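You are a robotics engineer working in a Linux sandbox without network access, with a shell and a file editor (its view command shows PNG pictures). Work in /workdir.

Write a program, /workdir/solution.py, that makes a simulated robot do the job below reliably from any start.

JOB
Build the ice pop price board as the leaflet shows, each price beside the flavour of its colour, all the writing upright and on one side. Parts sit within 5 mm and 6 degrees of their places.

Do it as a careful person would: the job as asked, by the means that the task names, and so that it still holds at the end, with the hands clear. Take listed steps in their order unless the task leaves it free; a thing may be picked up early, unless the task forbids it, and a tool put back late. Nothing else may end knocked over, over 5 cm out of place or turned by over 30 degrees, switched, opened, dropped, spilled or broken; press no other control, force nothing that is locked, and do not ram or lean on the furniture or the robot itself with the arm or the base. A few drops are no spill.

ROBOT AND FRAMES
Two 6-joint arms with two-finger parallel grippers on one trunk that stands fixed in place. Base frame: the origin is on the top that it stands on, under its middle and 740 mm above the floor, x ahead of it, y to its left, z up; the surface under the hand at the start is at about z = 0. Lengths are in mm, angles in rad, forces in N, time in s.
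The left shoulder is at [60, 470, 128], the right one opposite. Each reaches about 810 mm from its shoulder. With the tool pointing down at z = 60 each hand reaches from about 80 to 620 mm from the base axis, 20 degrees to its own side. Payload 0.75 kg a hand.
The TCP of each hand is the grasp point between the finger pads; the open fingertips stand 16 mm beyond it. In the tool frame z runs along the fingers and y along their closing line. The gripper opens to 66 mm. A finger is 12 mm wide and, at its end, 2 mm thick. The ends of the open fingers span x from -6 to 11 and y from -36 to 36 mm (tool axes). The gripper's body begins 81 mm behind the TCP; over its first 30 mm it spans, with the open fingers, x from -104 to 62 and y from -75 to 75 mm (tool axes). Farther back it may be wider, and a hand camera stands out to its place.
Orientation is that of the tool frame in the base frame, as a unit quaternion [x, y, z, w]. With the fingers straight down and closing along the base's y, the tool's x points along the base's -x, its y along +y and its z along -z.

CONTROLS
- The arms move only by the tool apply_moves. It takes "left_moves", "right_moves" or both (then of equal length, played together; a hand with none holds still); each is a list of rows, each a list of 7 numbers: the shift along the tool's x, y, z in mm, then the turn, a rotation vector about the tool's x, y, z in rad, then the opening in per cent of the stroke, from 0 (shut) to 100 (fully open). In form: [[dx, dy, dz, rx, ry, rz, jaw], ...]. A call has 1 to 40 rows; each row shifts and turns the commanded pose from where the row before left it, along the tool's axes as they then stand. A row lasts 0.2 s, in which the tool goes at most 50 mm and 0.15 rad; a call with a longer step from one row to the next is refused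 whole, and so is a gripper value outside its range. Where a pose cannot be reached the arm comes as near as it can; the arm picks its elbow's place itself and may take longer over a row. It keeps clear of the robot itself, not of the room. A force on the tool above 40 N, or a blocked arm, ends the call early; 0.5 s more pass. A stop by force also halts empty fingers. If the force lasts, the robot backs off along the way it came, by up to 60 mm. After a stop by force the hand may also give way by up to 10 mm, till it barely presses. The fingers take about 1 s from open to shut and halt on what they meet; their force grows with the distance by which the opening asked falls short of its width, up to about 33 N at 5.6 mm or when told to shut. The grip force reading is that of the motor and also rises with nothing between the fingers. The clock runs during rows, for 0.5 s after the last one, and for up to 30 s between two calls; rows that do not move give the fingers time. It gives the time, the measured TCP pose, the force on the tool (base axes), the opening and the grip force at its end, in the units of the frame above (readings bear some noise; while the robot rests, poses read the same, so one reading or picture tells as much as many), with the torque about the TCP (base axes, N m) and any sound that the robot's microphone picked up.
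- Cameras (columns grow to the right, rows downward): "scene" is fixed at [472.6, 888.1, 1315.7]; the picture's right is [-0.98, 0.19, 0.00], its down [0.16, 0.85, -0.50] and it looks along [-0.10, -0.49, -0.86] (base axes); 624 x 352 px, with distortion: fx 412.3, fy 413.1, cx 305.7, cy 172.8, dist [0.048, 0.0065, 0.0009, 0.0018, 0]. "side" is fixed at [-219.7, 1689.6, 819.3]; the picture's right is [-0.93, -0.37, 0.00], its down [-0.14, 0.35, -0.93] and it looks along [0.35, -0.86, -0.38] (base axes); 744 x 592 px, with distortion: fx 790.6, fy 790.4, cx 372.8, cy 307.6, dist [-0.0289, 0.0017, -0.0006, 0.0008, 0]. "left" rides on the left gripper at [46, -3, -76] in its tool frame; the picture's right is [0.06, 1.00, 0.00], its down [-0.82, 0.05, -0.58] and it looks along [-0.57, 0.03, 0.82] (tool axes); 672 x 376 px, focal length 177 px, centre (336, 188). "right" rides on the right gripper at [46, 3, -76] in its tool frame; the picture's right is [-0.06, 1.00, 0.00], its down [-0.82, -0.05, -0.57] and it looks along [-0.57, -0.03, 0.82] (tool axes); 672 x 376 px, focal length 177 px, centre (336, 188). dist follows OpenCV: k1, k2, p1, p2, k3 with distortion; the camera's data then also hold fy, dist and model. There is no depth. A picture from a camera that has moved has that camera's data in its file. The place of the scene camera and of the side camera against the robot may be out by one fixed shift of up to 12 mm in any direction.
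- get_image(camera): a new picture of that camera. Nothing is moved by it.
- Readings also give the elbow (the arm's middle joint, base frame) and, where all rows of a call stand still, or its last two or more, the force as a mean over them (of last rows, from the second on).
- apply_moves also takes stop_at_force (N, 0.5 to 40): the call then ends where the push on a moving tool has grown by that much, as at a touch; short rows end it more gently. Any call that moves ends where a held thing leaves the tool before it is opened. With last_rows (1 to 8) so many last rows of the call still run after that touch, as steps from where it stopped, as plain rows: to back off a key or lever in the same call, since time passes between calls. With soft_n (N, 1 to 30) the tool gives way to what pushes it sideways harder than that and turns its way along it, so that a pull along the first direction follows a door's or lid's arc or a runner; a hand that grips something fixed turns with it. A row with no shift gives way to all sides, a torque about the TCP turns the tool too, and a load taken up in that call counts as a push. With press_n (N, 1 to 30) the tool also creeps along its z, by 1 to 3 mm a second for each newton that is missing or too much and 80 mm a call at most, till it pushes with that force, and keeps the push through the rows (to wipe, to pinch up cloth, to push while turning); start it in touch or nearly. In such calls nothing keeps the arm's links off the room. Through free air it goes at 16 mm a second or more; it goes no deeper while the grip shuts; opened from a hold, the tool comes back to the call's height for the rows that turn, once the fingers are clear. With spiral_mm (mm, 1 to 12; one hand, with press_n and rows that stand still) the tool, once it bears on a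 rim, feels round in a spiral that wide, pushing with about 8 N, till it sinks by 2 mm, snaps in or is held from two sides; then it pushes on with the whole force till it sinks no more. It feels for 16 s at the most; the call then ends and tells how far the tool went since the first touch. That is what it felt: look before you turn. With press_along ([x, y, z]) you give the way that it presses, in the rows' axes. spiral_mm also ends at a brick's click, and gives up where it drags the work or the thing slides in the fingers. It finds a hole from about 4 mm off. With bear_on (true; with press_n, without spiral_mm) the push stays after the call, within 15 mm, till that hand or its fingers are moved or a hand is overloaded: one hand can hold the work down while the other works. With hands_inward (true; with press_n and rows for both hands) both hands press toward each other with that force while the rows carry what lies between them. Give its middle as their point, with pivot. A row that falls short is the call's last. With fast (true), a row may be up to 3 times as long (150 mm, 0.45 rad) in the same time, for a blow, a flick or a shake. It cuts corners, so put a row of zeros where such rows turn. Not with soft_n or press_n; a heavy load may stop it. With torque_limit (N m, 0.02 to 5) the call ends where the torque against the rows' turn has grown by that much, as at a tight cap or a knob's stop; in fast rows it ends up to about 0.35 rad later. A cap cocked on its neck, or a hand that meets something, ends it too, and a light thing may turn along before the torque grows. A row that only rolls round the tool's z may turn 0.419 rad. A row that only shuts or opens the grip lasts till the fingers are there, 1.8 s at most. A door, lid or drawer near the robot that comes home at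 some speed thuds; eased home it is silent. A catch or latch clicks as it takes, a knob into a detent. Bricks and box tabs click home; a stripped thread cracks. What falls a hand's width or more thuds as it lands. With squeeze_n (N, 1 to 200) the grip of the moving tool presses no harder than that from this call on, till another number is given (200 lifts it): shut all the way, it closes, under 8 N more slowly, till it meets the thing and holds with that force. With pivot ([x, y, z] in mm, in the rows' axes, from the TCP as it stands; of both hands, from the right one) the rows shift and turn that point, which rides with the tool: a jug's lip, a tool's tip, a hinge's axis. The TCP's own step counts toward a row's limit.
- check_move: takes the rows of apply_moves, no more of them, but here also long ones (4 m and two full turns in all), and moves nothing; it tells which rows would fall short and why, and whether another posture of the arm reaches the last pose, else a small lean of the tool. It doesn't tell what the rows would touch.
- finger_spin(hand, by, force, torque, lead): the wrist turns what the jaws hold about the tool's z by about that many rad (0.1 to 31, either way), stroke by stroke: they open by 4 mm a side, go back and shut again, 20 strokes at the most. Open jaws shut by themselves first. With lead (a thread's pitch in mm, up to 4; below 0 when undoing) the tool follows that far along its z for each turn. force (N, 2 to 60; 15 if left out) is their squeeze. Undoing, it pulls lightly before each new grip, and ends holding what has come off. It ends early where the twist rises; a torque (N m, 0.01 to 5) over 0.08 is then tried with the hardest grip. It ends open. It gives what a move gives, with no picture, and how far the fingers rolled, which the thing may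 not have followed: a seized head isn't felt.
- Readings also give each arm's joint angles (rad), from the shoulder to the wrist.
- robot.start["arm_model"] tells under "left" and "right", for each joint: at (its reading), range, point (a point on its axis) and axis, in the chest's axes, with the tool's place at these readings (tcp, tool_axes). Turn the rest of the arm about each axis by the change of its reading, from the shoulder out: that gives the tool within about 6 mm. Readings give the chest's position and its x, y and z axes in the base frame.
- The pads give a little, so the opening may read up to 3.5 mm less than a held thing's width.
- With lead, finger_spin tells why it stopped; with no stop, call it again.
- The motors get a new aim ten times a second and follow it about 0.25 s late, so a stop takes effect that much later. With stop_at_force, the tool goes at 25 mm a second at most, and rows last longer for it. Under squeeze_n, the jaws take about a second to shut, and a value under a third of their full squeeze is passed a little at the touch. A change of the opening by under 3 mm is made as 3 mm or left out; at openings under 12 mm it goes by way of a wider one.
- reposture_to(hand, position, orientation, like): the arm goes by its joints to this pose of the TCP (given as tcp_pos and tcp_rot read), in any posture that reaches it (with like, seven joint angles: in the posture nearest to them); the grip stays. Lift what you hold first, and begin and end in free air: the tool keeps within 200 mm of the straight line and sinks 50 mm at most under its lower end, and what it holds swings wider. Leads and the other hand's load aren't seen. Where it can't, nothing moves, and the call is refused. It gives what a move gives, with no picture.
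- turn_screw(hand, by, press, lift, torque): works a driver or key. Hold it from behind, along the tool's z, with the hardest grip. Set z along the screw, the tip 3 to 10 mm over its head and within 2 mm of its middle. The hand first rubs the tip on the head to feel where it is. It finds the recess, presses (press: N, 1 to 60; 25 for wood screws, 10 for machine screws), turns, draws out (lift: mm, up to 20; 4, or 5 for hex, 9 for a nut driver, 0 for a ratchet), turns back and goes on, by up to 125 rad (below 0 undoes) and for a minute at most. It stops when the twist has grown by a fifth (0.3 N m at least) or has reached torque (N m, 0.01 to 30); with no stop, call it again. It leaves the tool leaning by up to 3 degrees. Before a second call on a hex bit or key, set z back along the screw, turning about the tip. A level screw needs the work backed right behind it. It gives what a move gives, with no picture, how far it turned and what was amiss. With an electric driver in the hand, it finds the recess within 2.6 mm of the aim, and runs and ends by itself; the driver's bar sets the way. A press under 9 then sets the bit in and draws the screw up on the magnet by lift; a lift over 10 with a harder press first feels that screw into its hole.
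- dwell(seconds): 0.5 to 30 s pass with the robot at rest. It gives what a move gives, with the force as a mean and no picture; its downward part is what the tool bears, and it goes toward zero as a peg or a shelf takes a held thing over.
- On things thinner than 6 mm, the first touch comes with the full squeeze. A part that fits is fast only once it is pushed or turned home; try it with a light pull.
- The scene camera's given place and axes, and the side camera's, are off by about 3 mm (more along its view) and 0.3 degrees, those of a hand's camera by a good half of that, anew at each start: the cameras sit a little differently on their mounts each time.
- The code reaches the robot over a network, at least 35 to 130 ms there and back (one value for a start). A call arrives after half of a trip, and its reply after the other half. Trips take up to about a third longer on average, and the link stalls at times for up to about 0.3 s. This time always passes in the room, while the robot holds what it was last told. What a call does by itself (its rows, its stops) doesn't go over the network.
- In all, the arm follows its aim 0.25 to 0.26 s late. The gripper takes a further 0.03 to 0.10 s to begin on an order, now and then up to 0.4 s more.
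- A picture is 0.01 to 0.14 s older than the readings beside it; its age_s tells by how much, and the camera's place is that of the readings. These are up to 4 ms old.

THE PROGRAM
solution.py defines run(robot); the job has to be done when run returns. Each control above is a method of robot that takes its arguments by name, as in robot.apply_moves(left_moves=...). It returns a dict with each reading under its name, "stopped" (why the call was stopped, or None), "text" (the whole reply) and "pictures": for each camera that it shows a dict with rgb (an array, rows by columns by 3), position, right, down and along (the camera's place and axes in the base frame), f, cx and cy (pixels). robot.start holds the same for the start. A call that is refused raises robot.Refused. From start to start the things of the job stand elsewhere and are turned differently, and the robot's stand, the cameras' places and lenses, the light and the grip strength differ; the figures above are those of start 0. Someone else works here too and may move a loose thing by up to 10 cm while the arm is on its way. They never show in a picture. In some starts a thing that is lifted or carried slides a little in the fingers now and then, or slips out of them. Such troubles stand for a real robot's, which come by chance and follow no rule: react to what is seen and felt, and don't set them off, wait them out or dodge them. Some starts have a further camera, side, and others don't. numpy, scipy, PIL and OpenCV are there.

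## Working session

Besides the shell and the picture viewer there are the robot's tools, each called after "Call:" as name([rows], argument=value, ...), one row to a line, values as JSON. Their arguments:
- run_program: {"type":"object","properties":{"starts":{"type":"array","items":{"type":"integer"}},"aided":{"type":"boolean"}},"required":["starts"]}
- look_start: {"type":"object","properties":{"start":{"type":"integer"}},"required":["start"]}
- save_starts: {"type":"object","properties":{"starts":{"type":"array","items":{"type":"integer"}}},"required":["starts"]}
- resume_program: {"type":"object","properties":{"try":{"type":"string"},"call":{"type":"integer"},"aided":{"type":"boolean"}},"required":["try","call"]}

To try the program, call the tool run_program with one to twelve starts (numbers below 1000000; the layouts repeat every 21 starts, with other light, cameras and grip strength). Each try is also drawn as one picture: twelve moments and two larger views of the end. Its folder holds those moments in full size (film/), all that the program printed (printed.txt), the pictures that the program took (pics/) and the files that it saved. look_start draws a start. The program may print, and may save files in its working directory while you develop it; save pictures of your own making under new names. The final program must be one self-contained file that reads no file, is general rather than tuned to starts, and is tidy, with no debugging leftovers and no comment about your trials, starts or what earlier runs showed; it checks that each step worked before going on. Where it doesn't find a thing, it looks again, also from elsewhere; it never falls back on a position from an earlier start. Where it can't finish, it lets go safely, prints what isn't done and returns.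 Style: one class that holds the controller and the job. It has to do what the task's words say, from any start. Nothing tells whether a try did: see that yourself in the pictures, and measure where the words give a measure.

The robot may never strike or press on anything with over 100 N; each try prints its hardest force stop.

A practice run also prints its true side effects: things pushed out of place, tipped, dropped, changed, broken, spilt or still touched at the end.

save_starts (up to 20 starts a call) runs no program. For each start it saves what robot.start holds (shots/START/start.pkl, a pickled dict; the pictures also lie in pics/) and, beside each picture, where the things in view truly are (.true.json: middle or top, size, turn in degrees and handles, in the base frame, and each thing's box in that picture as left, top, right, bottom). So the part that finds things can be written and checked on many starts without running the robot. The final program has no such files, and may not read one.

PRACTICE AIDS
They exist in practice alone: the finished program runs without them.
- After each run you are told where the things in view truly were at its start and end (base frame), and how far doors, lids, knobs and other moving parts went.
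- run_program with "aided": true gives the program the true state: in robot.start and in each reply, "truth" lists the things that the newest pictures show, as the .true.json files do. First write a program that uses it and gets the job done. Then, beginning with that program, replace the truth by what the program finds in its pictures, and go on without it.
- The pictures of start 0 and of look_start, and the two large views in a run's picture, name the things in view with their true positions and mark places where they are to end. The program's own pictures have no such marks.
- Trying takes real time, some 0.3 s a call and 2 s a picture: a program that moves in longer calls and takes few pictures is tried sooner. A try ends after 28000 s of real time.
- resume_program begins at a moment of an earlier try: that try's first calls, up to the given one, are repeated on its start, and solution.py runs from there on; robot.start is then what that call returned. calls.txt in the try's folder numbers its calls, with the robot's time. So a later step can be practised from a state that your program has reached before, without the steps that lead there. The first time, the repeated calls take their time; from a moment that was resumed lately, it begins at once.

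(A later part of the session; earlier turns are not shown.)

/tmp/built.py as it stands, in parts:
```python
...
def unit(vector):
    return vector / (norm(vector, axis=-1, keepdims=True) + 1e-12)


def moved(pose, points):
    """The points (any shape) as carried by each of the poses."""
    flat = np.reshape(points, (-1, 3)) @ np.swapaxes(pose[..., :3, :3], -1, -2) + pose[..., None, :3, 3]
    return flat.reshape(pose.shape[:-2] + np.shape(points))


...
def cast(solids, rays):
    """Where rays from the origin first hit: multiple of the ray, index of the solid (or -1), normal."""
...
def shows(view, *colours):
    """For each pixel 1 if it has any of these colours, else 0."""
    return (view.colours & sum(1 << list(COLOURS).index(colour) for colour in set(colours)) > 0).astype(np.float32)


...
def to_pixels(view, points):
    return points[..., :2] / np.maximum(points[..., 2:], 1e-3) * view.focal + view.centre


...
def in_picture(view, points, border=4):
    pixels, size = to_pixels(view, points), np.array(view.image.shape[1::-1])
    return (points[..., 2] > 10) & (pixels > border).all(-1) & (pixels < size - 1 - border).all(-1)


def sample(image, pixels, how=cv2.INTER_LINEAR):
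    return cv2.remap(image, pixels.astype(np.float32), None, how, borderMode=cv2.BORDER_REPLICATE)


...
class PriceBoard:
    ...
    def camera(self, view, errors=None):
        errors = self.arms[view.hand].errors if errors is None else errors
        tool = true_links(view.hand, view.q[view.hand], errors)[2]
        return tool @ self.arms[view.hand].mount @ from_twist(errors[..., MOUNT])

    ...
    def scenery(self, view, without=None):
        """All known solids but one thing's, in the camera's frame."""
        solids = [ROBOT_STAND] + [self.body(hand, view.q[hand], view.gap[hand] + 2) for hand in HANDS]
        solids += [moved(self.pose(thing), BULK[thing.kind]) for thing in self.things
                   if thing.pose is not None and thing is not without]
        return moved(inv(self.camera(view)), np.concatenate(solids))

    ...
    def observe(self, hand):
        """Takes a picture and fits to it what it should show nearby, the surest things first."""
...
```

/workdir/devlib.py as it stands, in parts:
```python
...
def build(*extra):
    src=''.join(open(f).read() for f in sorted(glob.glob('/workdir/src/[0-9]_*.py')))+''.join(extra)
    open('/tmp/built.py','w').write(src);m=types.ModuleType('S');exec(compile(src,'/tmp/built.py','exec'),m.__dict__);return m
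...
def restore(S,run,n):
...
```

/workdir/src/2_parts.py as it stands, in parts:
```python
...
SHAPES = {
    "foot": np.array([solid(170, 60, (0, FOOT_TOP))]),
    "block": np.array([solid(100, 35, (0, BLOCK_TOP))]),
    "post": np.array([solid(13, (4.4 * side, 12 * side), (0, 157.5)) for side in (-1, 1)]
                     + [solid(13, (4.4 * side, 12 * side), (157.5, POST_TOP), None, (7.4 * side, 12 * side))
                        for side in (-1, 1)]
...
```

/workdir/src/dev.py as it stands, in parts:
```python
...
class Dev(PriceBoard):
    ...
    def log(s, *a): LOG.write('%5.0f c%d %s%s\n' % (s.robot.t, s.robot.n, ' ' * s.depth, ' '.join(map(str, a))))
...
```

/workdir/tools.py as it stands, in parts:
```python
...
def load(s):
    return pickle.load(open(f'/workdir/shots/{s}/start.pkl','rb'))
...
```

View /workdir/v/g.png

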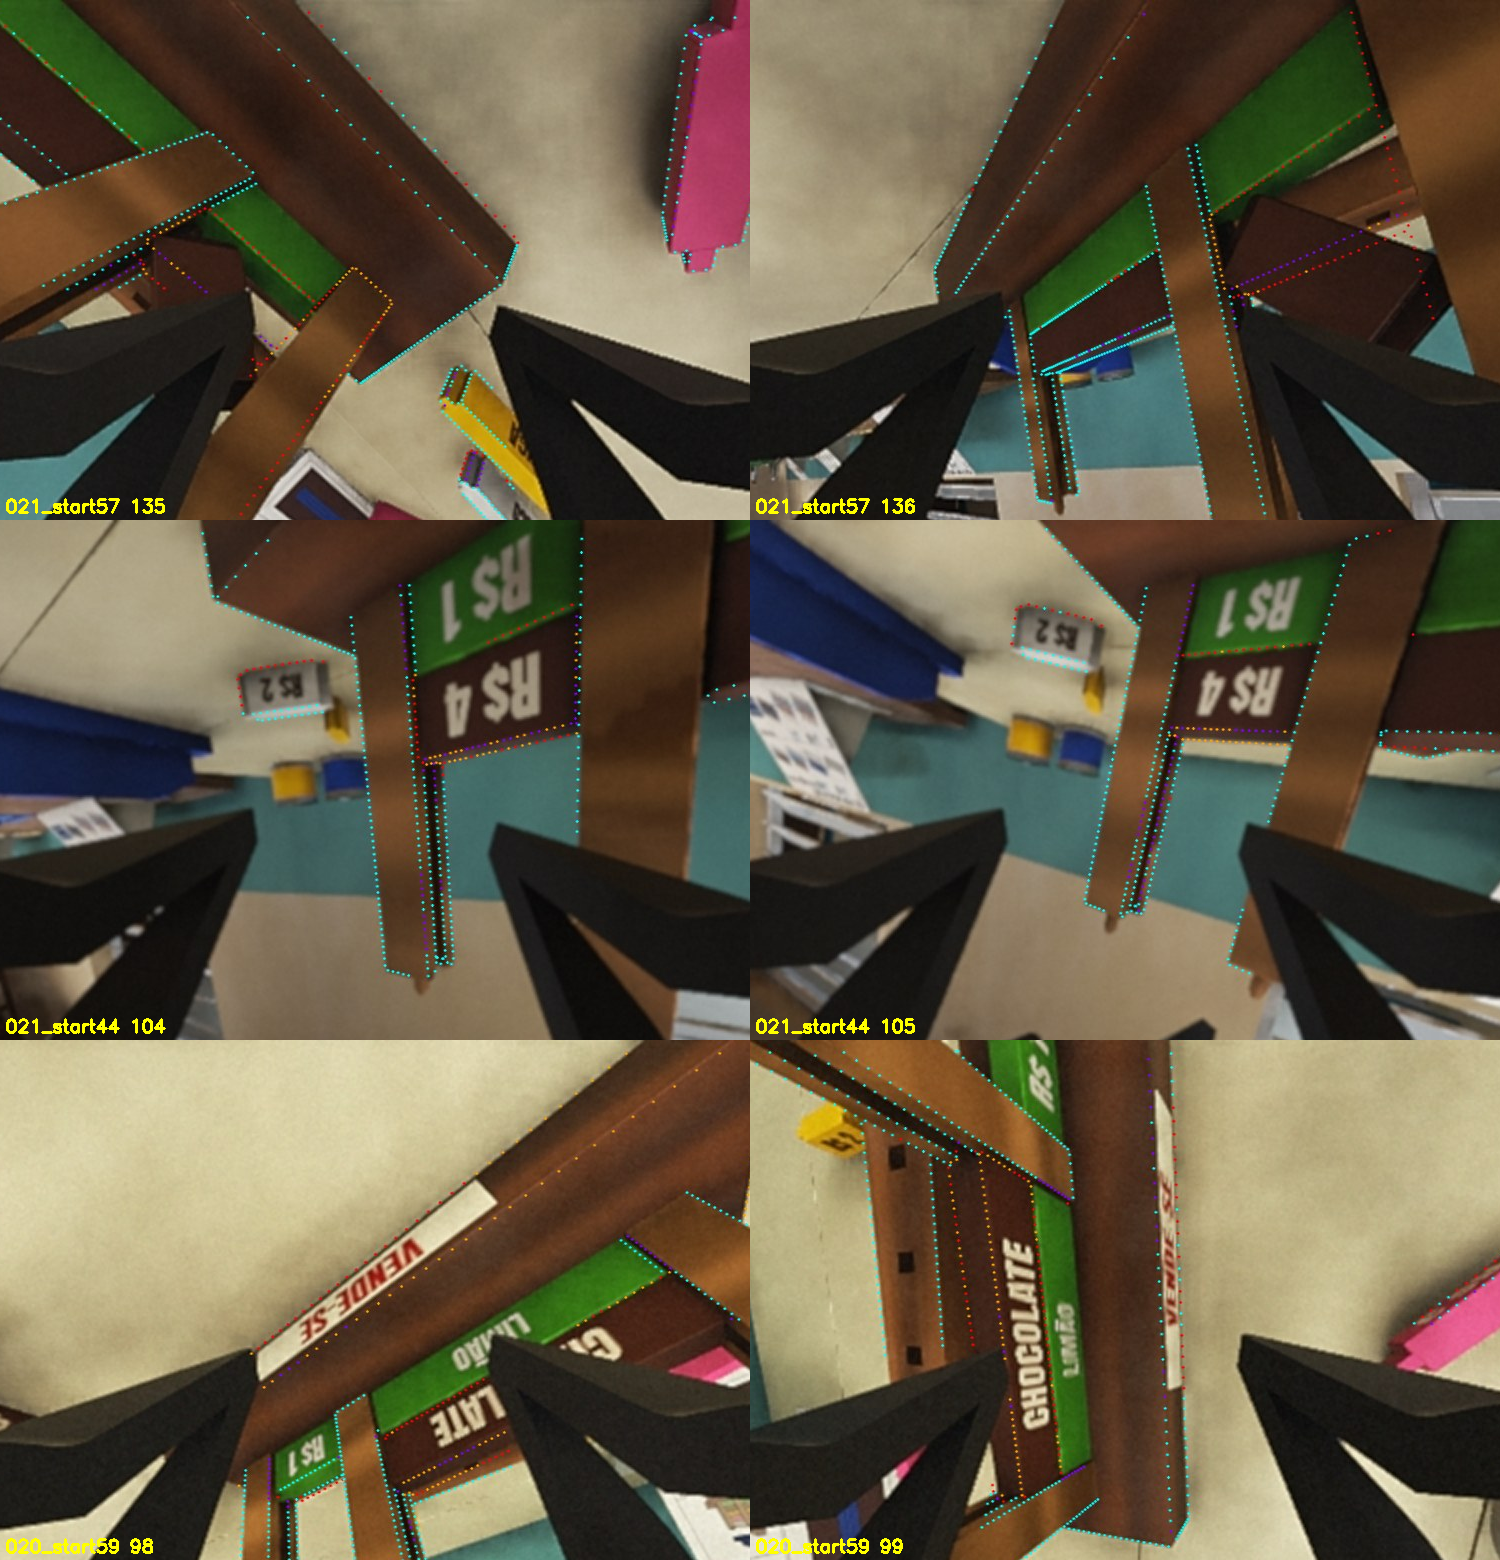

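```bash
cd /workdir && grep -B22 -A22 'INSERT brown tile' runs/021_start57/log.txt | sed -E 's/ +/ /g' | cut -c1-170 | grep  'grip\|PICK\|LET_GO'; cat > rel.py <<'E'
import glob,re,sys
for f in sorted(sum([glob.glob(f'runs/{r}_*/log.txt') for r in sys.argv[1:]],[])):
    L=[re.sub(' +',' ',l.strip()) for l in open(f)]
    for i,l in enumerate(L):
        m=re.search(r'LET_GO (\w+ tile)',l)
        if m and any('DIP' in x for x in L[i-3:i]):
            pick=next(x for x in L[i::-1] if ('PICK' in x or 'HAND_OVER' in x) and m.group(1) in x)
            dip=next(x for x in L[i::-1] if 'DIP' in x)
            grip=next(x for x in L[i::-1] if ' grip ' in x)
            print(f[5:16],m.group(1)[:6].ljust(6),'|',pick.split('tile ')[1].split(' lean')[0],'| dip',dip.split()[-1],'|',L[i-1].split(' mv ')[1] if ' mv ' in L[i-1] else '', '|', grip.split('to goal ')[1])
E
python rel.py 020 021 | grep 'green\|brown'
```

```text
 593 c331 grip -0.8 0.1 0.2 | 0.1 -0.9 -0.0 gap 16.8 to goal -1.2 -0.5 0.0 | -0.2 0.2 -0.0 h 114.6
 595 c332 LET_GO brown slat 
 602 c336 PICK right brown tile 11.0 0.0 29.0 | 0.0 170.0 0.0 lean 0 open 34
 631 c351 grip -6.0 0.1 -16.4 | 0.4 7.8 0.8 gap 16.8 to goal 6.3 0.1 0.0 | 0.3 -17.5 0.9 h 158.8
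 633 c354 grip -5.6 0.1 -17.9 | 0.5 8.4 0.7 gap 16.8 to goal 1.3 -1.0 0.0 | -0.0 -10.2 -0.2 h 158.0
 643 c362 grip -5.8 0.1 -17.4 | 0.5 8.7 0.8 gap 16.8 to goal -2.3 -0.4 0.0 | -0.6 -0.7 -0.0 h 119.7
 644 c363 LET_GO brown tile 
020_start45 green  | 0.0 0.0 29.0 | 173.9 0.0 46.6 | dip 2.4 | r 2 z 201 miss -0.4 0.3 3.9 | 0.3 F 0 1 1 | -1.3 0.4 0.0 | -0.5 -0.4 -0.3 h 148.1
020_start45 brown  | 0.0 0.0 29.0 | 173.9 0.0 46.6 | dip 2.8 | r 2 z 199 miss 0.1 -0.8 1.8 | 0.4 F 2 2 2 | -0.3 0.2 0.0 | -0.1 -0.3 -0.2 h 116.6
020_start46 green  | -11.0 0.0 29.0 | -177.3 -0.0 31.3 | dip 0.7 | r 3 z 182 miss -1.0 0.5 0.5 | 0.3 F -0 -0 1 | 0.8 1.0 0.0 | 0.3 0.5 0.2 h 146.4
020_start46 brown  | 11.0 0.0 29.0 | 0.0 180.0 0.0 | dip -0.0 | r 2 z 195 miss -0.3 -0.1 2.8 | 0.3 F 1 0 1 | 1.0 0.6 0.0 | 0.3 0.8 0.1 h 113.4
020_start48 green  | 0.0 0.0 22.0 | 0.0 180.0 0.0 | dip 1.4 | r 3 z 175 miss -1.8 0.7 1.0 | 0.3 F -0 0 2 | 0.7 0.2 0.0 | 0.1 -0.5 -0.0 h 147.1
020_start48 brown  | 0.0 0.0 22.0 | 180.0 0.0 0.0 | dip 0.7 | r 2 z 183 miss -0.3 0.0 0.9 | 0.5 F 2 1 1 | 0.7 1.3 0.0 | 0.3 0.3 0.1 h 114.5
020_start49 green  | 0.0 0.0 29.0 | 173.9 0.0 46.6 | dip -1.4 | r 2 z 199 miss 0.3 0.6 1.6 | 0.2 F 2 2 1 | -2.7 0.4 0.0 | -0.1 0.7 -0.0 h 144.1
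020_start49 brown  | 0.0 0.0 22.0 | 180.0 0.0 0.0 | dip 2.4 | l 3 z 177 miss 0.6 -1.2 1.6 | 0.4 F 0 -1 1 | 0.9 -1.4 0.0 | -0.2 1.7 0.1 h 115.3
020_start50 green  | 0.0 0.0 22.0 | 180.0 0.0 0.0 | dip 1.0 | r 3 z 179 miss 0.5 1.0 0.7 | 0.4 F 1 -0 1 | -0.2 1.2 0.0 | 0.3 0.9 -0.2 h 146.4
020_start50 brown  | 0.0 0.0 22.0 | 180.0 0.0 0.0 | dip 2.0 | r 3 z 176 miss -1.4 0.3 1.0 | 0.5 F 1 1 1 | -1.4 1.0 0.0 | 0.3 -0.3 -0.0 h 115.8
020_start54 green  | 0.0 0.0 29.0 | 179.3 0.0 15.7 | dip 3.6 | r 3 z 183 miss 0.9 -0.5 0.1 | 0.6 F 3 5 0 | -1.9 -1.1 0.0 | -0.3 1.1 -0.6 h 148.9
020_start54 brown  | 0.0 0.0 29.0 | 179.3 0.0 15.7 | dip 0.4 | r 2 z 183 miss 0.6 -0.5 -1.1 | 0.3 F 2 2 1 | -1.8 -1.0 0.0 | -0.1 0.1 -0.2 h 114.3
020_start56 green  | 11.0 0.0 29.0 | 177.3 0.0 31.3 | dip 0.2 | r 3 z 179 miss 0.2 0.1 0.7 | 0.3 F 2 5 2 | -2.1 -2.1 0.0 | -0.7 0.4 0.3 h 145.9
020_start56 brown  | 0.0 0.0 29.0 | 177.3 0.0 31.3 | dip 3.4 | r 2 z 189 miss 1.5 -0.4 -2.2 | 0.2 F 3 6 1 | -2.1 -2.3 0.0 | -0.5 0.7 -0.2 h 116.9
020_start59 green  | 0.0 0.0 22.0 | 0.0 180.0 0.0 | dip 3.0 | r 3 z 176 miss -0.3 -0.9 2.1 | 0.4 F 0 1 2 | 1.4 0.2 0.0 | 0.3 -0.5 0.4 h 148.7
021_start44 green  | 0.0 0.0 29.0 | -0.0 -170.0 -0.0 | dip 2.1 | r 3 z 179 miss -1.2 1.2 0.0 | 0.4 F 5 5 1 | 0.9 0.7 0.0 | 0.5 -0.0 -0.4 h 148.0
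021_start44 brown  | -11.0 0.0 29.0 | -0.0 -160.0 -0.0 | dip -1.0 | r 2 z 192 miss -2.1 0.7 -4.1 | 0.4 F 3 5 2 | -1.0 1.0 0.0 | 0.4 -0.4 0.0 h 112.7
021_start47 green  | 0.0 0.0 22.0 | 0.0 180.0 0.0 | dip -0.5 | r 3 z 177 miss -0.2 1.1 0.2 | 0.3 F 1 1 2 | 2.3 0.6 0.0 | 0.3 -0.4 -0.1 h 145.2
021_start47 brown  | 0.0 0.0 22.0 | 180.0 0.0 0.0 | dip -1.1 | r 3 z 173 miss -0.4 0.7 -0.4 | 0.2 F 1 0 2 | 0.5 1.8 0.0 | 0.1 -0.3 -0.2 h 112.7
021_start51 green  | 0.0 0.0 29.0 | -0.0 -170.0 -0.0 | dip 4.3 | r 3 z 181 miss -0.4 0.6 2.7 | 0.5 F 1 0 1 | 1.1 0.8 0.0 | 0.5 0.7 -0.3 h 149.9
021_start51 brown  | 0.0 0.0 29.0 | -0.0 -160.0 -0.0 | dip 4.2 | r 2 z 196 miss -1.7 -0.5 1.5 | 0.6 F 1 2 0 | 0.5 1.2 0.0 | 0.3 -0.2 -0.4 h 118.1
021_start52 green  | 0.0 0.0 22.0 | 180.0 0.0 0.0 | dip -0.6 | r 3 z 176 miss -0.4 0.1 -1.2 | 0.2 F -1 -1 1 | -0.0 1.0 0.0 | 0.1 1.0 0.0 h 144.7
021_start52 brown  | 0.0 0.0 22.0 | 180.0 0.0 0.0 | dip 0.1 | r 3 z 176 miss 1.6 0.5 1.5 | 0.6 F -0 0 1 | 2.0 0.5 0.0 | 0.1 0.0 -0.1 h 114.1
021_start53 green  | 0.0 0.0 22.0 | 180.0 0.0 0.0 | dip 0.1 | r 3 z 176 miss -1.9 -1.2 -0.3 | 0.4 F 0 0 2 | 0.1 -1.0 0.0 | -0.2 -0.6 0.0 h 145.7
021_start53 brown  | 0.0 0.0 29.0 | -0.0 -170.0 -0.0 | dip -0.8 | r 3 z 182 miss 0.4 -0.1 0.6 | 0.4 F 0 0 1 | 1.3 0.0 0.0 | 0.2 -0.5 0.1 h 112.9
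021_start55 green  | 0.0 0.0 22.0 | 180.0 0.0 0.0 | dip 1.8 | r 3 z 179 miss -0.4 0.0 2.1 | 0.3 F 1 0 1 | 1.2 0.6 0.0 | 0.0 -0.1 -0.0 h 147.8
021_start55 brown  | 0.0 0.0 22.0 | 180.0 0.0 0.0 | dip 1.9 | r 3 z 178 miss -1.2 -0.6 0.4 | 0.5 F 1 0 1 | 1.0 0.8 0.0 | 0.3 -0.6 -0.2 h 115.5
021_start57 green  | 0.0 0.0 29.0 | 179.3 0.0 15.7 | dip 2.1 | r 3 z 184 miss 0.7 0.5 0.7 | 0.6 F 0 1 1 | -1.6 -1.2 0.0 | -0.7 0.1 -0.1 h 148.0
021_start57 brown  | 11.0 0.0 29.0 | 0.0 170.0 0.0 | dip 6.2 | r 3 z 207 miss -3.4 -0.7 4.0 | 0.4 F 3 0 0 | -2.3 -0.4 0.0 | -0.6 -0.7 -0.0 h 119.7
021_start59 green  | 0.0 0.0 22.0 | 0.0 180.0 0.0 | dip 0.6 | r 3 z 177 miss 0.0 0.8 -0.5 | 0.2 F -0 -0 2 | 0.4 0.6 0.0 | -0.0 -0.2 -0.3 h 146.5
021_start59 brown  | 0.0 0.0 29.0 | 179.3 0.0 15.7 | dip 0.8 | r 3 z 178 miss -0.0 -0.5 1.5 | 0.3 F -0 -0 1 | 0.4 0.9 0.0 | 0.5 -0.3 0.1 h 114.5
```

```bash
cd /workdir && cat devlib.py src/steps.py src/x_drop.py; python - <<'E'
import glob,re,numpy as np
n=0
for f in sorted(sum([glob.glob(f'runs/{r}_*/log.txt') for r in ('017','018','019','020','021')],[])):
    L=[re.sub(' +',' ',l.strip()) for l in open(f)]
    cur=None;mx=None
    for i,l in enumerate(L):
        m=re.search(r'INSERT (.*)',l)
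        if m: cur=m.group(1);n+=1
        if ' grip ' in l and cur:
            v=[float(x) for x in l.split(' grip ')[1].split(' gap')[0].replace('|','').split()];mx=v
        if 'LET_GO' in l and cur:
            if np.linalg.norm(mx[:3])>5 or abs(mx[4])>6: print(f[5:16],cur,mx)
            cur=None
print(n)
E
```

```text
import types,glob,pickle,numpy as np,cv2
from tools import *
np.set_printoptions(precision=2,suppress=True,linewidth=200)
def build(*extra):
    src=''.join(open(f).read() for f in sorted(glob.glob('/workdir/src/[0-9]_*.py')))+''.join(extra)
    open('/tmp/built.py','w').write(src);m=types.ModuleType('S');exec(compile(src,'/tmp/built.py','exec'),m.__dict__);return m
COL=dict(coconut='white',strawberry='pink',mango='yellow',chocolate='brown',lime='green')
def true_things(S,start):
    out=[]
    for t in truth(start%21):
        n=t['name'];k=next((k for k in('foot','block','post','headboard','slat','tile','leaflet') if k in n),None)
        if not k: continue
        c=dict(foot='foot',block='block',post='post',headboard='blue',leaflet='white').get(k) or COL.get(n.split()[0],n.split()[0])
        out.append((k,c,S.frame([*t['centre'][:2],t['foot_top_z'][0]+(30 if k=='post' else 0)],np.radians(t['yaw'])*S.Z)))
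    return out
def overlay(rgb,fits,k=2):
    im=cv2.resize(rgb,None,fx=k,fy=k,interpolation=cv2.INTER_CUBIC)
    for f in fits:
        for u,m,o in zip(f.edges.pixels,f.matched,f.edges.outline):
            cv2.circle(im,tuple(np.rint(((u+.5)*k-.5)*16).astype(int)),14,((0,255,255) if f.good else (255,160,0)) if m else (255,0,0) if o else (128,0,255),-1,cv2.LINE_AA,4)
    return im
NS=types.SimpleNamespace
def survey_views(S,f):
    D=pickle.load(open(f,'rb'));rob=NS(start=D['start']);b=S.PriceBoard(rob);views=[]
    for v in D['views']:
        for h in S.HANDS:b.arms[h].q=v['q'][h]
        rob.get_image=lambda camera:dict(pictures={camera:v['pic']});views.append(b.picture(v['hand']));views[-1].rgb=v['pic']['rgb']
    b.clutter=b.clutter[:0]
    return b,views
def errors(S,b,st,sym=True):
    out={};T=true_things(S,st)
    for t in b.things:
        c=[P for k,c,P in T if k==t.kind and (k not in('slat','tile') or c==t.colour)]
        if t.pose is None: out[t.name]=None
        elif c:
            e=min((S.twist(S.inv(P)@t.pose@F) for P in c for F in([np.eye(4),S.HALF_TURN] if t.kind not in('foot','leaflet') and (sym or t.kind in('post','block')) else [np.eye(4)])),key=lambda e:S.norm(e[:3])+100*S.norm(e[3:]));out[t.name]=np.r_[e[:3],np.degrees(e[3:])]
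    return out
def restore(S,run,n):
    from mock import Mock
    d=glob.glob(f'/workdir/runs/{run}')[0];D=pickle.load(open(d+'/s%03d.pkl'%n,'rb'));st=D['state']
    rob=Mock(S,int(d.split('start')[1])%21%20);b=S.PriceBoard(rob);b.clutter=S.CLUTTER;b.covariance=st['cov'].astype(float)+1e-9*np.eye(len(st['cov']))
    T=lambda i:None if i is None else b.things[i]
    for t,x in zip(b.things,st['things']):vars(t).update(x);t.base=T(x['base'])
    for h,a in b.arms.items():vars(a).update(st['arms'][h]);a.load=T(st['arms'][h]['load']);rob.q[h]=a.q.copy();rob.cmd[h]=S.link_poses(h,a.aim)[2];rob.gap[h]=a.gap
    b.posts=[T(i) for i in st['posts']];b.by={t.name:t for t in b.things};b.hand=D['hand']
    rgb=cv2.imdecode(D['png'],1);a=b.arms[b.hand];C=S.link_poses(b.hand,D['q'][b.hand])[2]@a.mount
    pic=dict(rgb=rgb,right=C[:3,0],down=C[:3,1],along=C[:3,2],position=C[:3,3],f=D['focal'],cx=D['centre'][0]+.5,cy=D['centre'][1]+.5)
    rob.get_image=lambda camera:dict(pictures={camera:pic});b.rgb=rgb
    return b
def load_pic(f):
    p={k:np.array(v) for k,v in json.load(open(f[:-3]+'json')).items()};p['rgb']=cv2.imread(f)[...,::-1].copy();p['f']=float(p['f']);return p
def run_views(S,run,n=22):
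    """survey views of a run, from its pics"""
    d=glob.glob(f'/workdir/runs/{run}')[0];start=dict(pictures={});D=pickle.load(open(sorted(glob.glob(d+'/s[0-9]*.pkl'))[0],'rb'))['state']
    from mock import Mock
    rob=Mock(S,int(d.split('start')[1])%21%20);b=S.PriceBoard(rob);views=[]
    for h in S.HANDS:b.arms[h].mount=D['arms'][h]['mount']
    for f in [f for f in sorted(glob.glob(d+'/pics/*.png')) if '/000_' not in f][:n]:
        h=f.split('_')[-1][:-4];p=load_pic(f);rob.get_image=lambda camera:dict(pictures={camera:p})
        b.arms[S.OTHER[h]].q=S.joint_angles(S.OTHER[h],S.stand_pose(S.OTHER[h],*S.HOME));views.append(b.picture(h));views[-1].rgb=p['rgb']
    return b,views
def restore_r(S,run,n):
    from mock import Mock
    d=glob.glob(f'/workdir/runs/{run}')[0];D=pickle.load(open(d+'/r%03d.pkl'%n,'rb'));st=D['state']
    rob=Mock(S,int(d.split('start')[1])%21%20);b=S.PriceBoard(rob);b.clutter=S.CLUTTER;b.covariance=st['cov'].astype(float)+1e-9*np.eye(len(st['cov']))
    T=lambda i:None if i is None else b.things[i]
    for t,x in zip(b.things,st['things']):vars(t).update(x);t.base=T(x['base'])
    for h,a in b.arms.items():vars(a).update(st['arms'][h]);a.load=T(st['arms'][h]['load'])
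    b.posts=[T(i) for i in st['posts']];b.by={t.name:t for t in b.things};views=[]
    for v in D['views']:
        rgb=cv2.imdecode(v['png'],1);tab=S.table_colour(rgb,b.arms[v['hand']].tint)
        views.append(NS(hand=v['hand'],q=v['q'],gap=v['gap'],image=((rgb/255)**2.2).astype(np.float32),colours=S.colour_bits(rgb,tab),focal=v['focal'],centre=v['centre'],rgb=rgb))
    return b,views,b.by[D['thing']],D['area']

def true_board(S,st):
    from mock import Mock
    b=S.PriceBoard(Mock(S,st));b.clutter=S.CLUTTER;T=true_things(S,st)
    for h,a in b.arms.items(): a.q=S.joint_angles(h,S.stand_pose(h,*S.HOME));a.aim=a.q.copy()
    for t in b.things:
        c=[P for k,c,P in T if k==t.kind and (k not in('slat','tile') or c==t.colour)]
        if c and t.kind!='post': t.pose=c[0];t.oriented=True
    if b.block.pose is None:
        ps=[P for k,c,P in T if k=='post'];b.block.pose=ps[0].copy();b.block.pose[:3,3]=np.mean([P[:3,3] for P in ps],0)*(1,1,0)
    if b.leaflet.pose is None:
        for d in glob.glob('runs/0[12]*_start*'):
            fs=sorted(glob.glob(d+'/s[0-9]*.pkl'))
            if fs and int(d.split('start')[1])%21==st: b.leaflet.pose=pickle.load(open(fs[0],'rb'))['state']['things'][2]['pose'];break
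    for p in b.posts:p.pose=b.block.pose@p.seat
    b.by={t.name:t for t in b.things}
    return b
def stage(S,b,name):
    for t in b.posts+b.pieces+[b.headboard]:
        if t.name==name: return t
        t.pose=b.foot.pose@b.seat_of(t);t.base=b.foot
    def check_loads(self, stopped): pass

import pickle, time
def run(robot):
    b = PriceBoard(robot); log = []
    for h in HANDS: b.synchronise(h)
    b.park('right'); h = 'left'; a = b.arms[h]
    b.travel(h, stand_pose(h, 300, 100, 255, -90, -5))
    def step(d, tag, rows=1, hold=0):
        aims = list(np.linspace(a.aim, a.aim + d, rows + 1)[1:]); b.play(h, np.array(aims + aims[-1:] * hold)); log.append((tag, a.aim.copy(), a.q.copy()))
    one = np.ones(6) / 1000
    for i in range(3): step(0 * one, 'rest')
    for s in (1, -1, 1):
        for i in range(16): step(2 * s * one, 'ramp')
    for s in (-1, 1):
        for i in range(6): step(6 * s * one, 'six'); step(0 * one, 'rest')
    for i in range(6): step(40 * (-1) ** (i + 1) * one, 'fast')
    for i in range(6): step(40 * (-1) ** (i + 1) * one, 'slow', 8)
    for j in range(6):
        for s in (-1, -1, 1, 1): step(15 * s * np.eye(6)[j] / 1000, 'j%d' % j)
    pickle.dump(log, open('log.pkl', 'wb'))

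class Drop(Dev):
    stage = None; left = {}
    def rise(s, hand, height, way=Z):
        s.stage = 'lift' if height == LIFT else None
        try: super().rise(hand, height, way)
        finally: s.stage = None
    def travel(s, hand, tool, keep_off=ROOM[:0]):
        s.stage = 'travel'
        try: super().travel(hand, tool, keep_off)
        finally: s.stage = None
    def play(s, hand, aims):
        a = s.arms[hand]; todo = a.load and s.left.get(a.load.name)
        if todo and todo[0] == s.stage and len(aims) > 5:
            todo.pop(0); k = len(aims) if s.stage == 'lift' else int(s.random.uniform(.15, .6) * min(len(aims), 40)) + 2
            poses = link_poses(hand, np.vstack([a.aim, aims[:k]]))[2]
            rows = [r + [0. if i < k - 2 else 100.] for i, r in enumerate(twist(inv(poses[:-1]) @ poses[1:]).tolist())]
            s.read(s.robot.apply_moves(**{hand + '_moves': rows})); a.aim = aims[k - 1]; a.opening = STROKE
            s.log('FORCED DROP', a.load.name, f1(s.pose(a.load)[:3, 3], 0)); s.check_loads('left the tool ' + hand)
        super().play(hand, aims)
    def build(s):
        s.left = {'post 1': ['lift'], 'post 2': ['travel'], 'post 3': ['lift'], 'green slat': ['travel'], 'green tile': ['travel'], 'brown slat': ['travel'], 'brown tile': ['travel'], 'headboard': ['travel']}
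        s.pieces = s.pieces[:4]; s.prepare()
        for t in s.posts + s.pieces + [s.headboard]:
            try: s.install(t)
            except RuntimeError as e:
                print(e); s.withdraw()
                if t.kind == 'post' or t.holder: break
        s.park_all()
Dev = Drop
017_start31 post 1 [-1.2, -0.2, -5.4, -89.0, -1.3, -155.8]
017_start31 green slat [1.0, 0.0, -0.6, -0.0, -10.4, -0.0]
017_start32 post 1 [-1.6, -0.1, 4.8, -0.2, 0.4, 0.3]
017_start36 yellow slat [0.1, -0.1, 5.0, 0.1, 0.3, 0.2]
017_start40 post 3 [-0.5, 0.1, -1.2, 0.1, 15.0, -1.4]
017_start40 post 1 [-2.5, 0.0, -4.5, -0.2, -0.4, 0.3]
020_start46 post 2 [10.1, -0.1, 13.8, -135.0, 2.2, 119.0]
020_start48 post 1 [-13.9, -0.2, 8.6, 88.6, 1.4, 156.6]
020_start48 post 3 [-14.1, -0.0, 8.1, -127.6, 0.7, -126.9]
020_start48 white slat [6.1, -0.1, -1.1, -0.1, -19.0, -0.3]
020_start49 post 3 [5.3, -0.1, 2.8, -0.5, 1.3, 0.2]
020_start50 post 1 [-9.7, 0.1, 9.8, 90.2, 0.1, 155.6]
020_start50 post 2 [11.1, 0.0, 11.9, -126.9, 0.4, 127.3]
020_start50 headboard [1.8, -0.0, -7.8, -0.1, -1.1, -0.2]
021_start44 post 2 [-9.8, 0.0, -26.0, -123.0, 0.2, -131.2]
021_start44 pink slat [-0.6, -0.1, -5.4, -0.4, -0.3, 0.1]
021_start44 white tile [3.0, 0.1, -6.9, 0.2, -4.5, 0.1]
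021_start53 green slat [1.9, 0.1, 6.4, -0.2, -0.0, -0.2]
021_start55 post 1 [-15.6, -0.0, 5.7, 46.5, -0.7, 173.3]
021_start55 post 3 [11.5, 0.5, 11.6, -104.4, -4.4, 146.5]
021_start55 post 2 [14.9, -0.1, 9.3, 88.9, -1.0, -156.2]
021_start57 post 1 [-23.1, 0.8, 33.8, 0.8, 2.8, 1.0]
021_start57 brown tile [-5.8, 0.1, -17.4, 0.5, 8.7, 0.8]
273
```

```bash
cd /workdir && cat > fa.py <<'E'
import glob,re,sys,collections
C=collections.defaultdict(list);out=[]
for f in sorted(sum([glob.glob(f'runs/{r}_*/log.txt') for r in ('017','018','019','020','021')],[])):
    L=[re.sub(' +',' ',l.strip()) for l in open(f)]
    for i,l in enumerate(L):
        m=re.search(r'LET_GO (\w+ (tile|slat))',l)
        if m and any('DIP' in x for x in L[i-3:i]):
            nm=m.group(1);sh=''.join(w[0] for w in nm.split());seq=[]
            for x in L[i+1:]:
                if 'SEAT' in x or 'SEEK' in x: break
                if ' pic ' in x:
                    k=re.search(sh+r':([\d./]+)',x);seq.append(k.group(1) if k else 'ok');out.append((f.split('/')[1],int(x.split()[3]),nm))
            C[nm].append(seq)
            if len(seq)>1: print(f[5:16],nm,seq)
print({k:len(v) for k,v in C.items()})
import pickle;pickle.dump(out,open('fa.pkl','wb'))
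E
python fa.py
```

```text
020_start45 brown tile ['0.56/25/3', 'ok']
020_start46 white slat ['ok', 'ok']
020_start48 brown slat ['0.52/53/3', 'ok']
020_start54 pink tile ['ok', 'ok']
020_start59 brown slat ['0.48/28/3', '0.38/43/3', 'ok']
021_start44 brown tile ['0.40/32/1', '0.56/23/0', 'ok']
021_start53 yellow tile ['0.53/22/2', 'ok']
021_start57 brown tile ['0.24/29/1', '0.34/36/2', '0.37/30/1', '0.58/19/0', 'ok', '0.37/27/2', 'ok']
021_start57 yellow tile ['0.00/19/0', '0.04/16/0', '0.59/27/0', '0.59/20/9', 'ok', '0.30/17/1', '0.23/24/4']
021_start57 yellow tile ['0.08/26/0', '0.00/19/1', 'ok']
021_start59 brown slat ['0.53/42/1', 'ok']
{'green slat': 20, 'green tile': 20, 'brown slat': 20, 'brown tile': 19, 'yellow slat': 19, 'yellow tile': 20, 'pink slat': 19, 'pink tile': 19, 'white slat': 19, 'white tile': 19}
```

```bash
cd /workdir && export OMP_NUM_THREADS=1 OPENBLAS_NUM_THREADS=1 && cat > fb.py <<'E'
from devlib import *
import collections,sys
S=build();R=collections.defaultdict(list)
for run,n,nm in pickle.load(open('fa.pkl','rb')):
    try: b=restore(S,run,n)
    except FileNotFoundError: continue
    t=b.by[nm];v=b.observe(b.hand)
    rel=S.inv(b.camera(v))@t.pose;eye=S.inv(rel)[:3,3]-16*S.Z;fr=abs(S.unit(eye)[1])
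    L=S.SHAPES[t.kind][0,:,0].max()-4
    res=[]
    for z in (4,28,38):
        P=S.moved(rel,np.linspace((-L,9*np.sign(eye[1]),z),(L,9*np.sign(eye[1]),z),30))
        vis=S.in_picture(v,P)&(S.cast(b.scenery(v,t),P)[0]>.99)
        res.append((S.sample(S.shows(v,t.colour),S.to_pixels(v,P)[None])[0][vis].mean() if vis.any() else np.nan,vis.mean()))
    R[nm].append((run,n,fr,nm in v.confirmed,res))
    if res[0][0]<.9 or not nm in v.confirmed or fr<.5: print(run,n,nm,'front %.2f'%fr,nm in v.confirmed,*['%.2f/%.1f'%r for r in res])
E
python fb.py 2>&1 | grep -v white
```

```text
017_start31 82 green slat front 0.52 True 0.85/1.0 1.00/1.0 0.97/1.0
017_start32 98 brown slat front 0.65 True 0.39/1.0 0.98/1.0 0.97/0.9
017_start32 122 yellow tile front 0.44 True 1.00/1.0 1.00/1.0 1.00/1.0
020_start45 92 brown slat front 0.80 True 0.57/0.9 0.99/0.7 1.00/0.7
020_start45 100 brown tile front 0.91 False 1.00/1.0 1.00/1.0 0.39/1.0
020_start46 85 green slat front 0.77 True 0.81/1.0 1.00/1.0 1.00/1.0
020_start46 110 brown tile front 0.44 True 0.15/1.0 1.00/1.0 1.00/1.0
020_start46 118 yellow slat front 0.44 True 0.99/1.0 0.96/1.0 0.96/0.9
020_start48 102 brown slat front 0.97 False 1.00/1.0 0.99/1.0 0.07/0.6
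020_start48 141 pink slat front 0.56 True 0.72/0.8 1.00/0.7 1.00/0.6
020_start49 133 yellow tile front 0.49 True 1.00/1.0 1.00/1.0 1.00/1.0
020_start50 80 green tile front 0.83 True 0.08/1.0 1.00/1.0 0.96/1.0
020_start50 96 brown tile front 0.95 False 1.00/1.0 1.00/1.0 0.05/1.0
020_start54 77 green slat front 0.48 True 1.00/1.0 1.00/1.0 1.00/1.0
020_start54 96 brown slat front 0.65 True 0.40/1.0 0.94/0.9 1.00/0.8
020_start54 139 pink tile front 0.96 False 1.00/1.0 1.00/0.8 nan/0.0
020_start59 98 brown slat front 0.84 False 0.71/0.7 0.99/0.5 1.00/0.4
020_start59 99 brown slat front 0.66 False 0.01/1.0 0.91/1.0 1.00/0.8
021_start44 104 brown tile front 0.89 False 1.00/1.0 1.00/1.0 0.06/1.0
021_start44 105 brown tile front 0.86 False 1.00/1.0 1.00/1.0 0.05/1.0
021_start44 106 brown tile front 0.45 True 0.66/1.0 1.00/1.0 1.00/1.0
021_start44 130 pink slat front 0.48 True 0.88/1.0 1.00/1.0 1.00/1.0
021_start51 85 green slat front 0.83 True 0.76/1.0 1.00/1.0 1.00/1.0
021_start52 85 green tile front 0.70 True 0.87/1.0 1.00/1.0 0.16/0.9
021_start53 107 brown tile front 0.43 True 0.34/1.0 0.99/1.0 1.00/1.0
021_start53 123 yellow tile front 0.91 False 1.00/1.0 1.00/1.0 0.00/1.0
021_start57 135 brown tile front 0.80 False 0.00/1.0 0.76/0.7 0.97/0.4
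021_start57 136 brown tile front 0.87 False 0.00/1.0 0.98/1.0 0.84/1.0
021_start57 137 brown tile front 0.94 False 0.00/1.0 0.73/1.0 0.28/0.2
021_start57 138 brown tile front 0.02 False 0.98/1.0 0.94/1.0 0.91/1.0
021_start57 139 brown tile front 0.06 True 0.45/0.5 0.74/0.6 0.84/0.7
021_start57 140 brown tile front 0.20 False 0.00/1.0 0.43/1.0 0.79/1.0
021_start57 141 brown tile front 0.03 True 1.00/1.0 1.00/1.0 0.97/1.0
021_start57 160 yellow tile front 0.90 False 0.00/1.0 0.64/1.0 0.88/1.0
021_start57 161 yellow tile front 0.94 False 0.00/1.0 0.64/1.0 0.87/1.0
021_start57 162 yellow tile front 0.03 False 0.99/1.0 0.93/1.0 0.86/1.0
021_start57 163 yellow tile front 0.13 False 0.28/1.0 0.64/1.0 0.85/1.0
021_start57 164 yellow tile front 0.16 True 0.92/0.9 1.00/0.8 1.00/0.8
021_start57 165 yellow tile front 0.05 False 0.02/1.0 0.03/1.0 0.03/1.0
021_start57 166 yellow tile front 0.03 False 1.00/1.0 1.00/1.0 1.00/1.0
021_start57 182 yellow tile front 0.92 False 0.00/1.0 0.63/1.0 0.90/1.0
021_start57 183 yellow tile front 0.90 False 0.00/1.0 0.64/1.0 0.89/1.0
021_start57 184 yellow tile front 0.06 True 1.00/1.0 1.00/1.0 1.00/1.0
021_start59 102 brown slat front 0.76 True 0.64/1.0 0.99/0.9 1.00/0.8
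```

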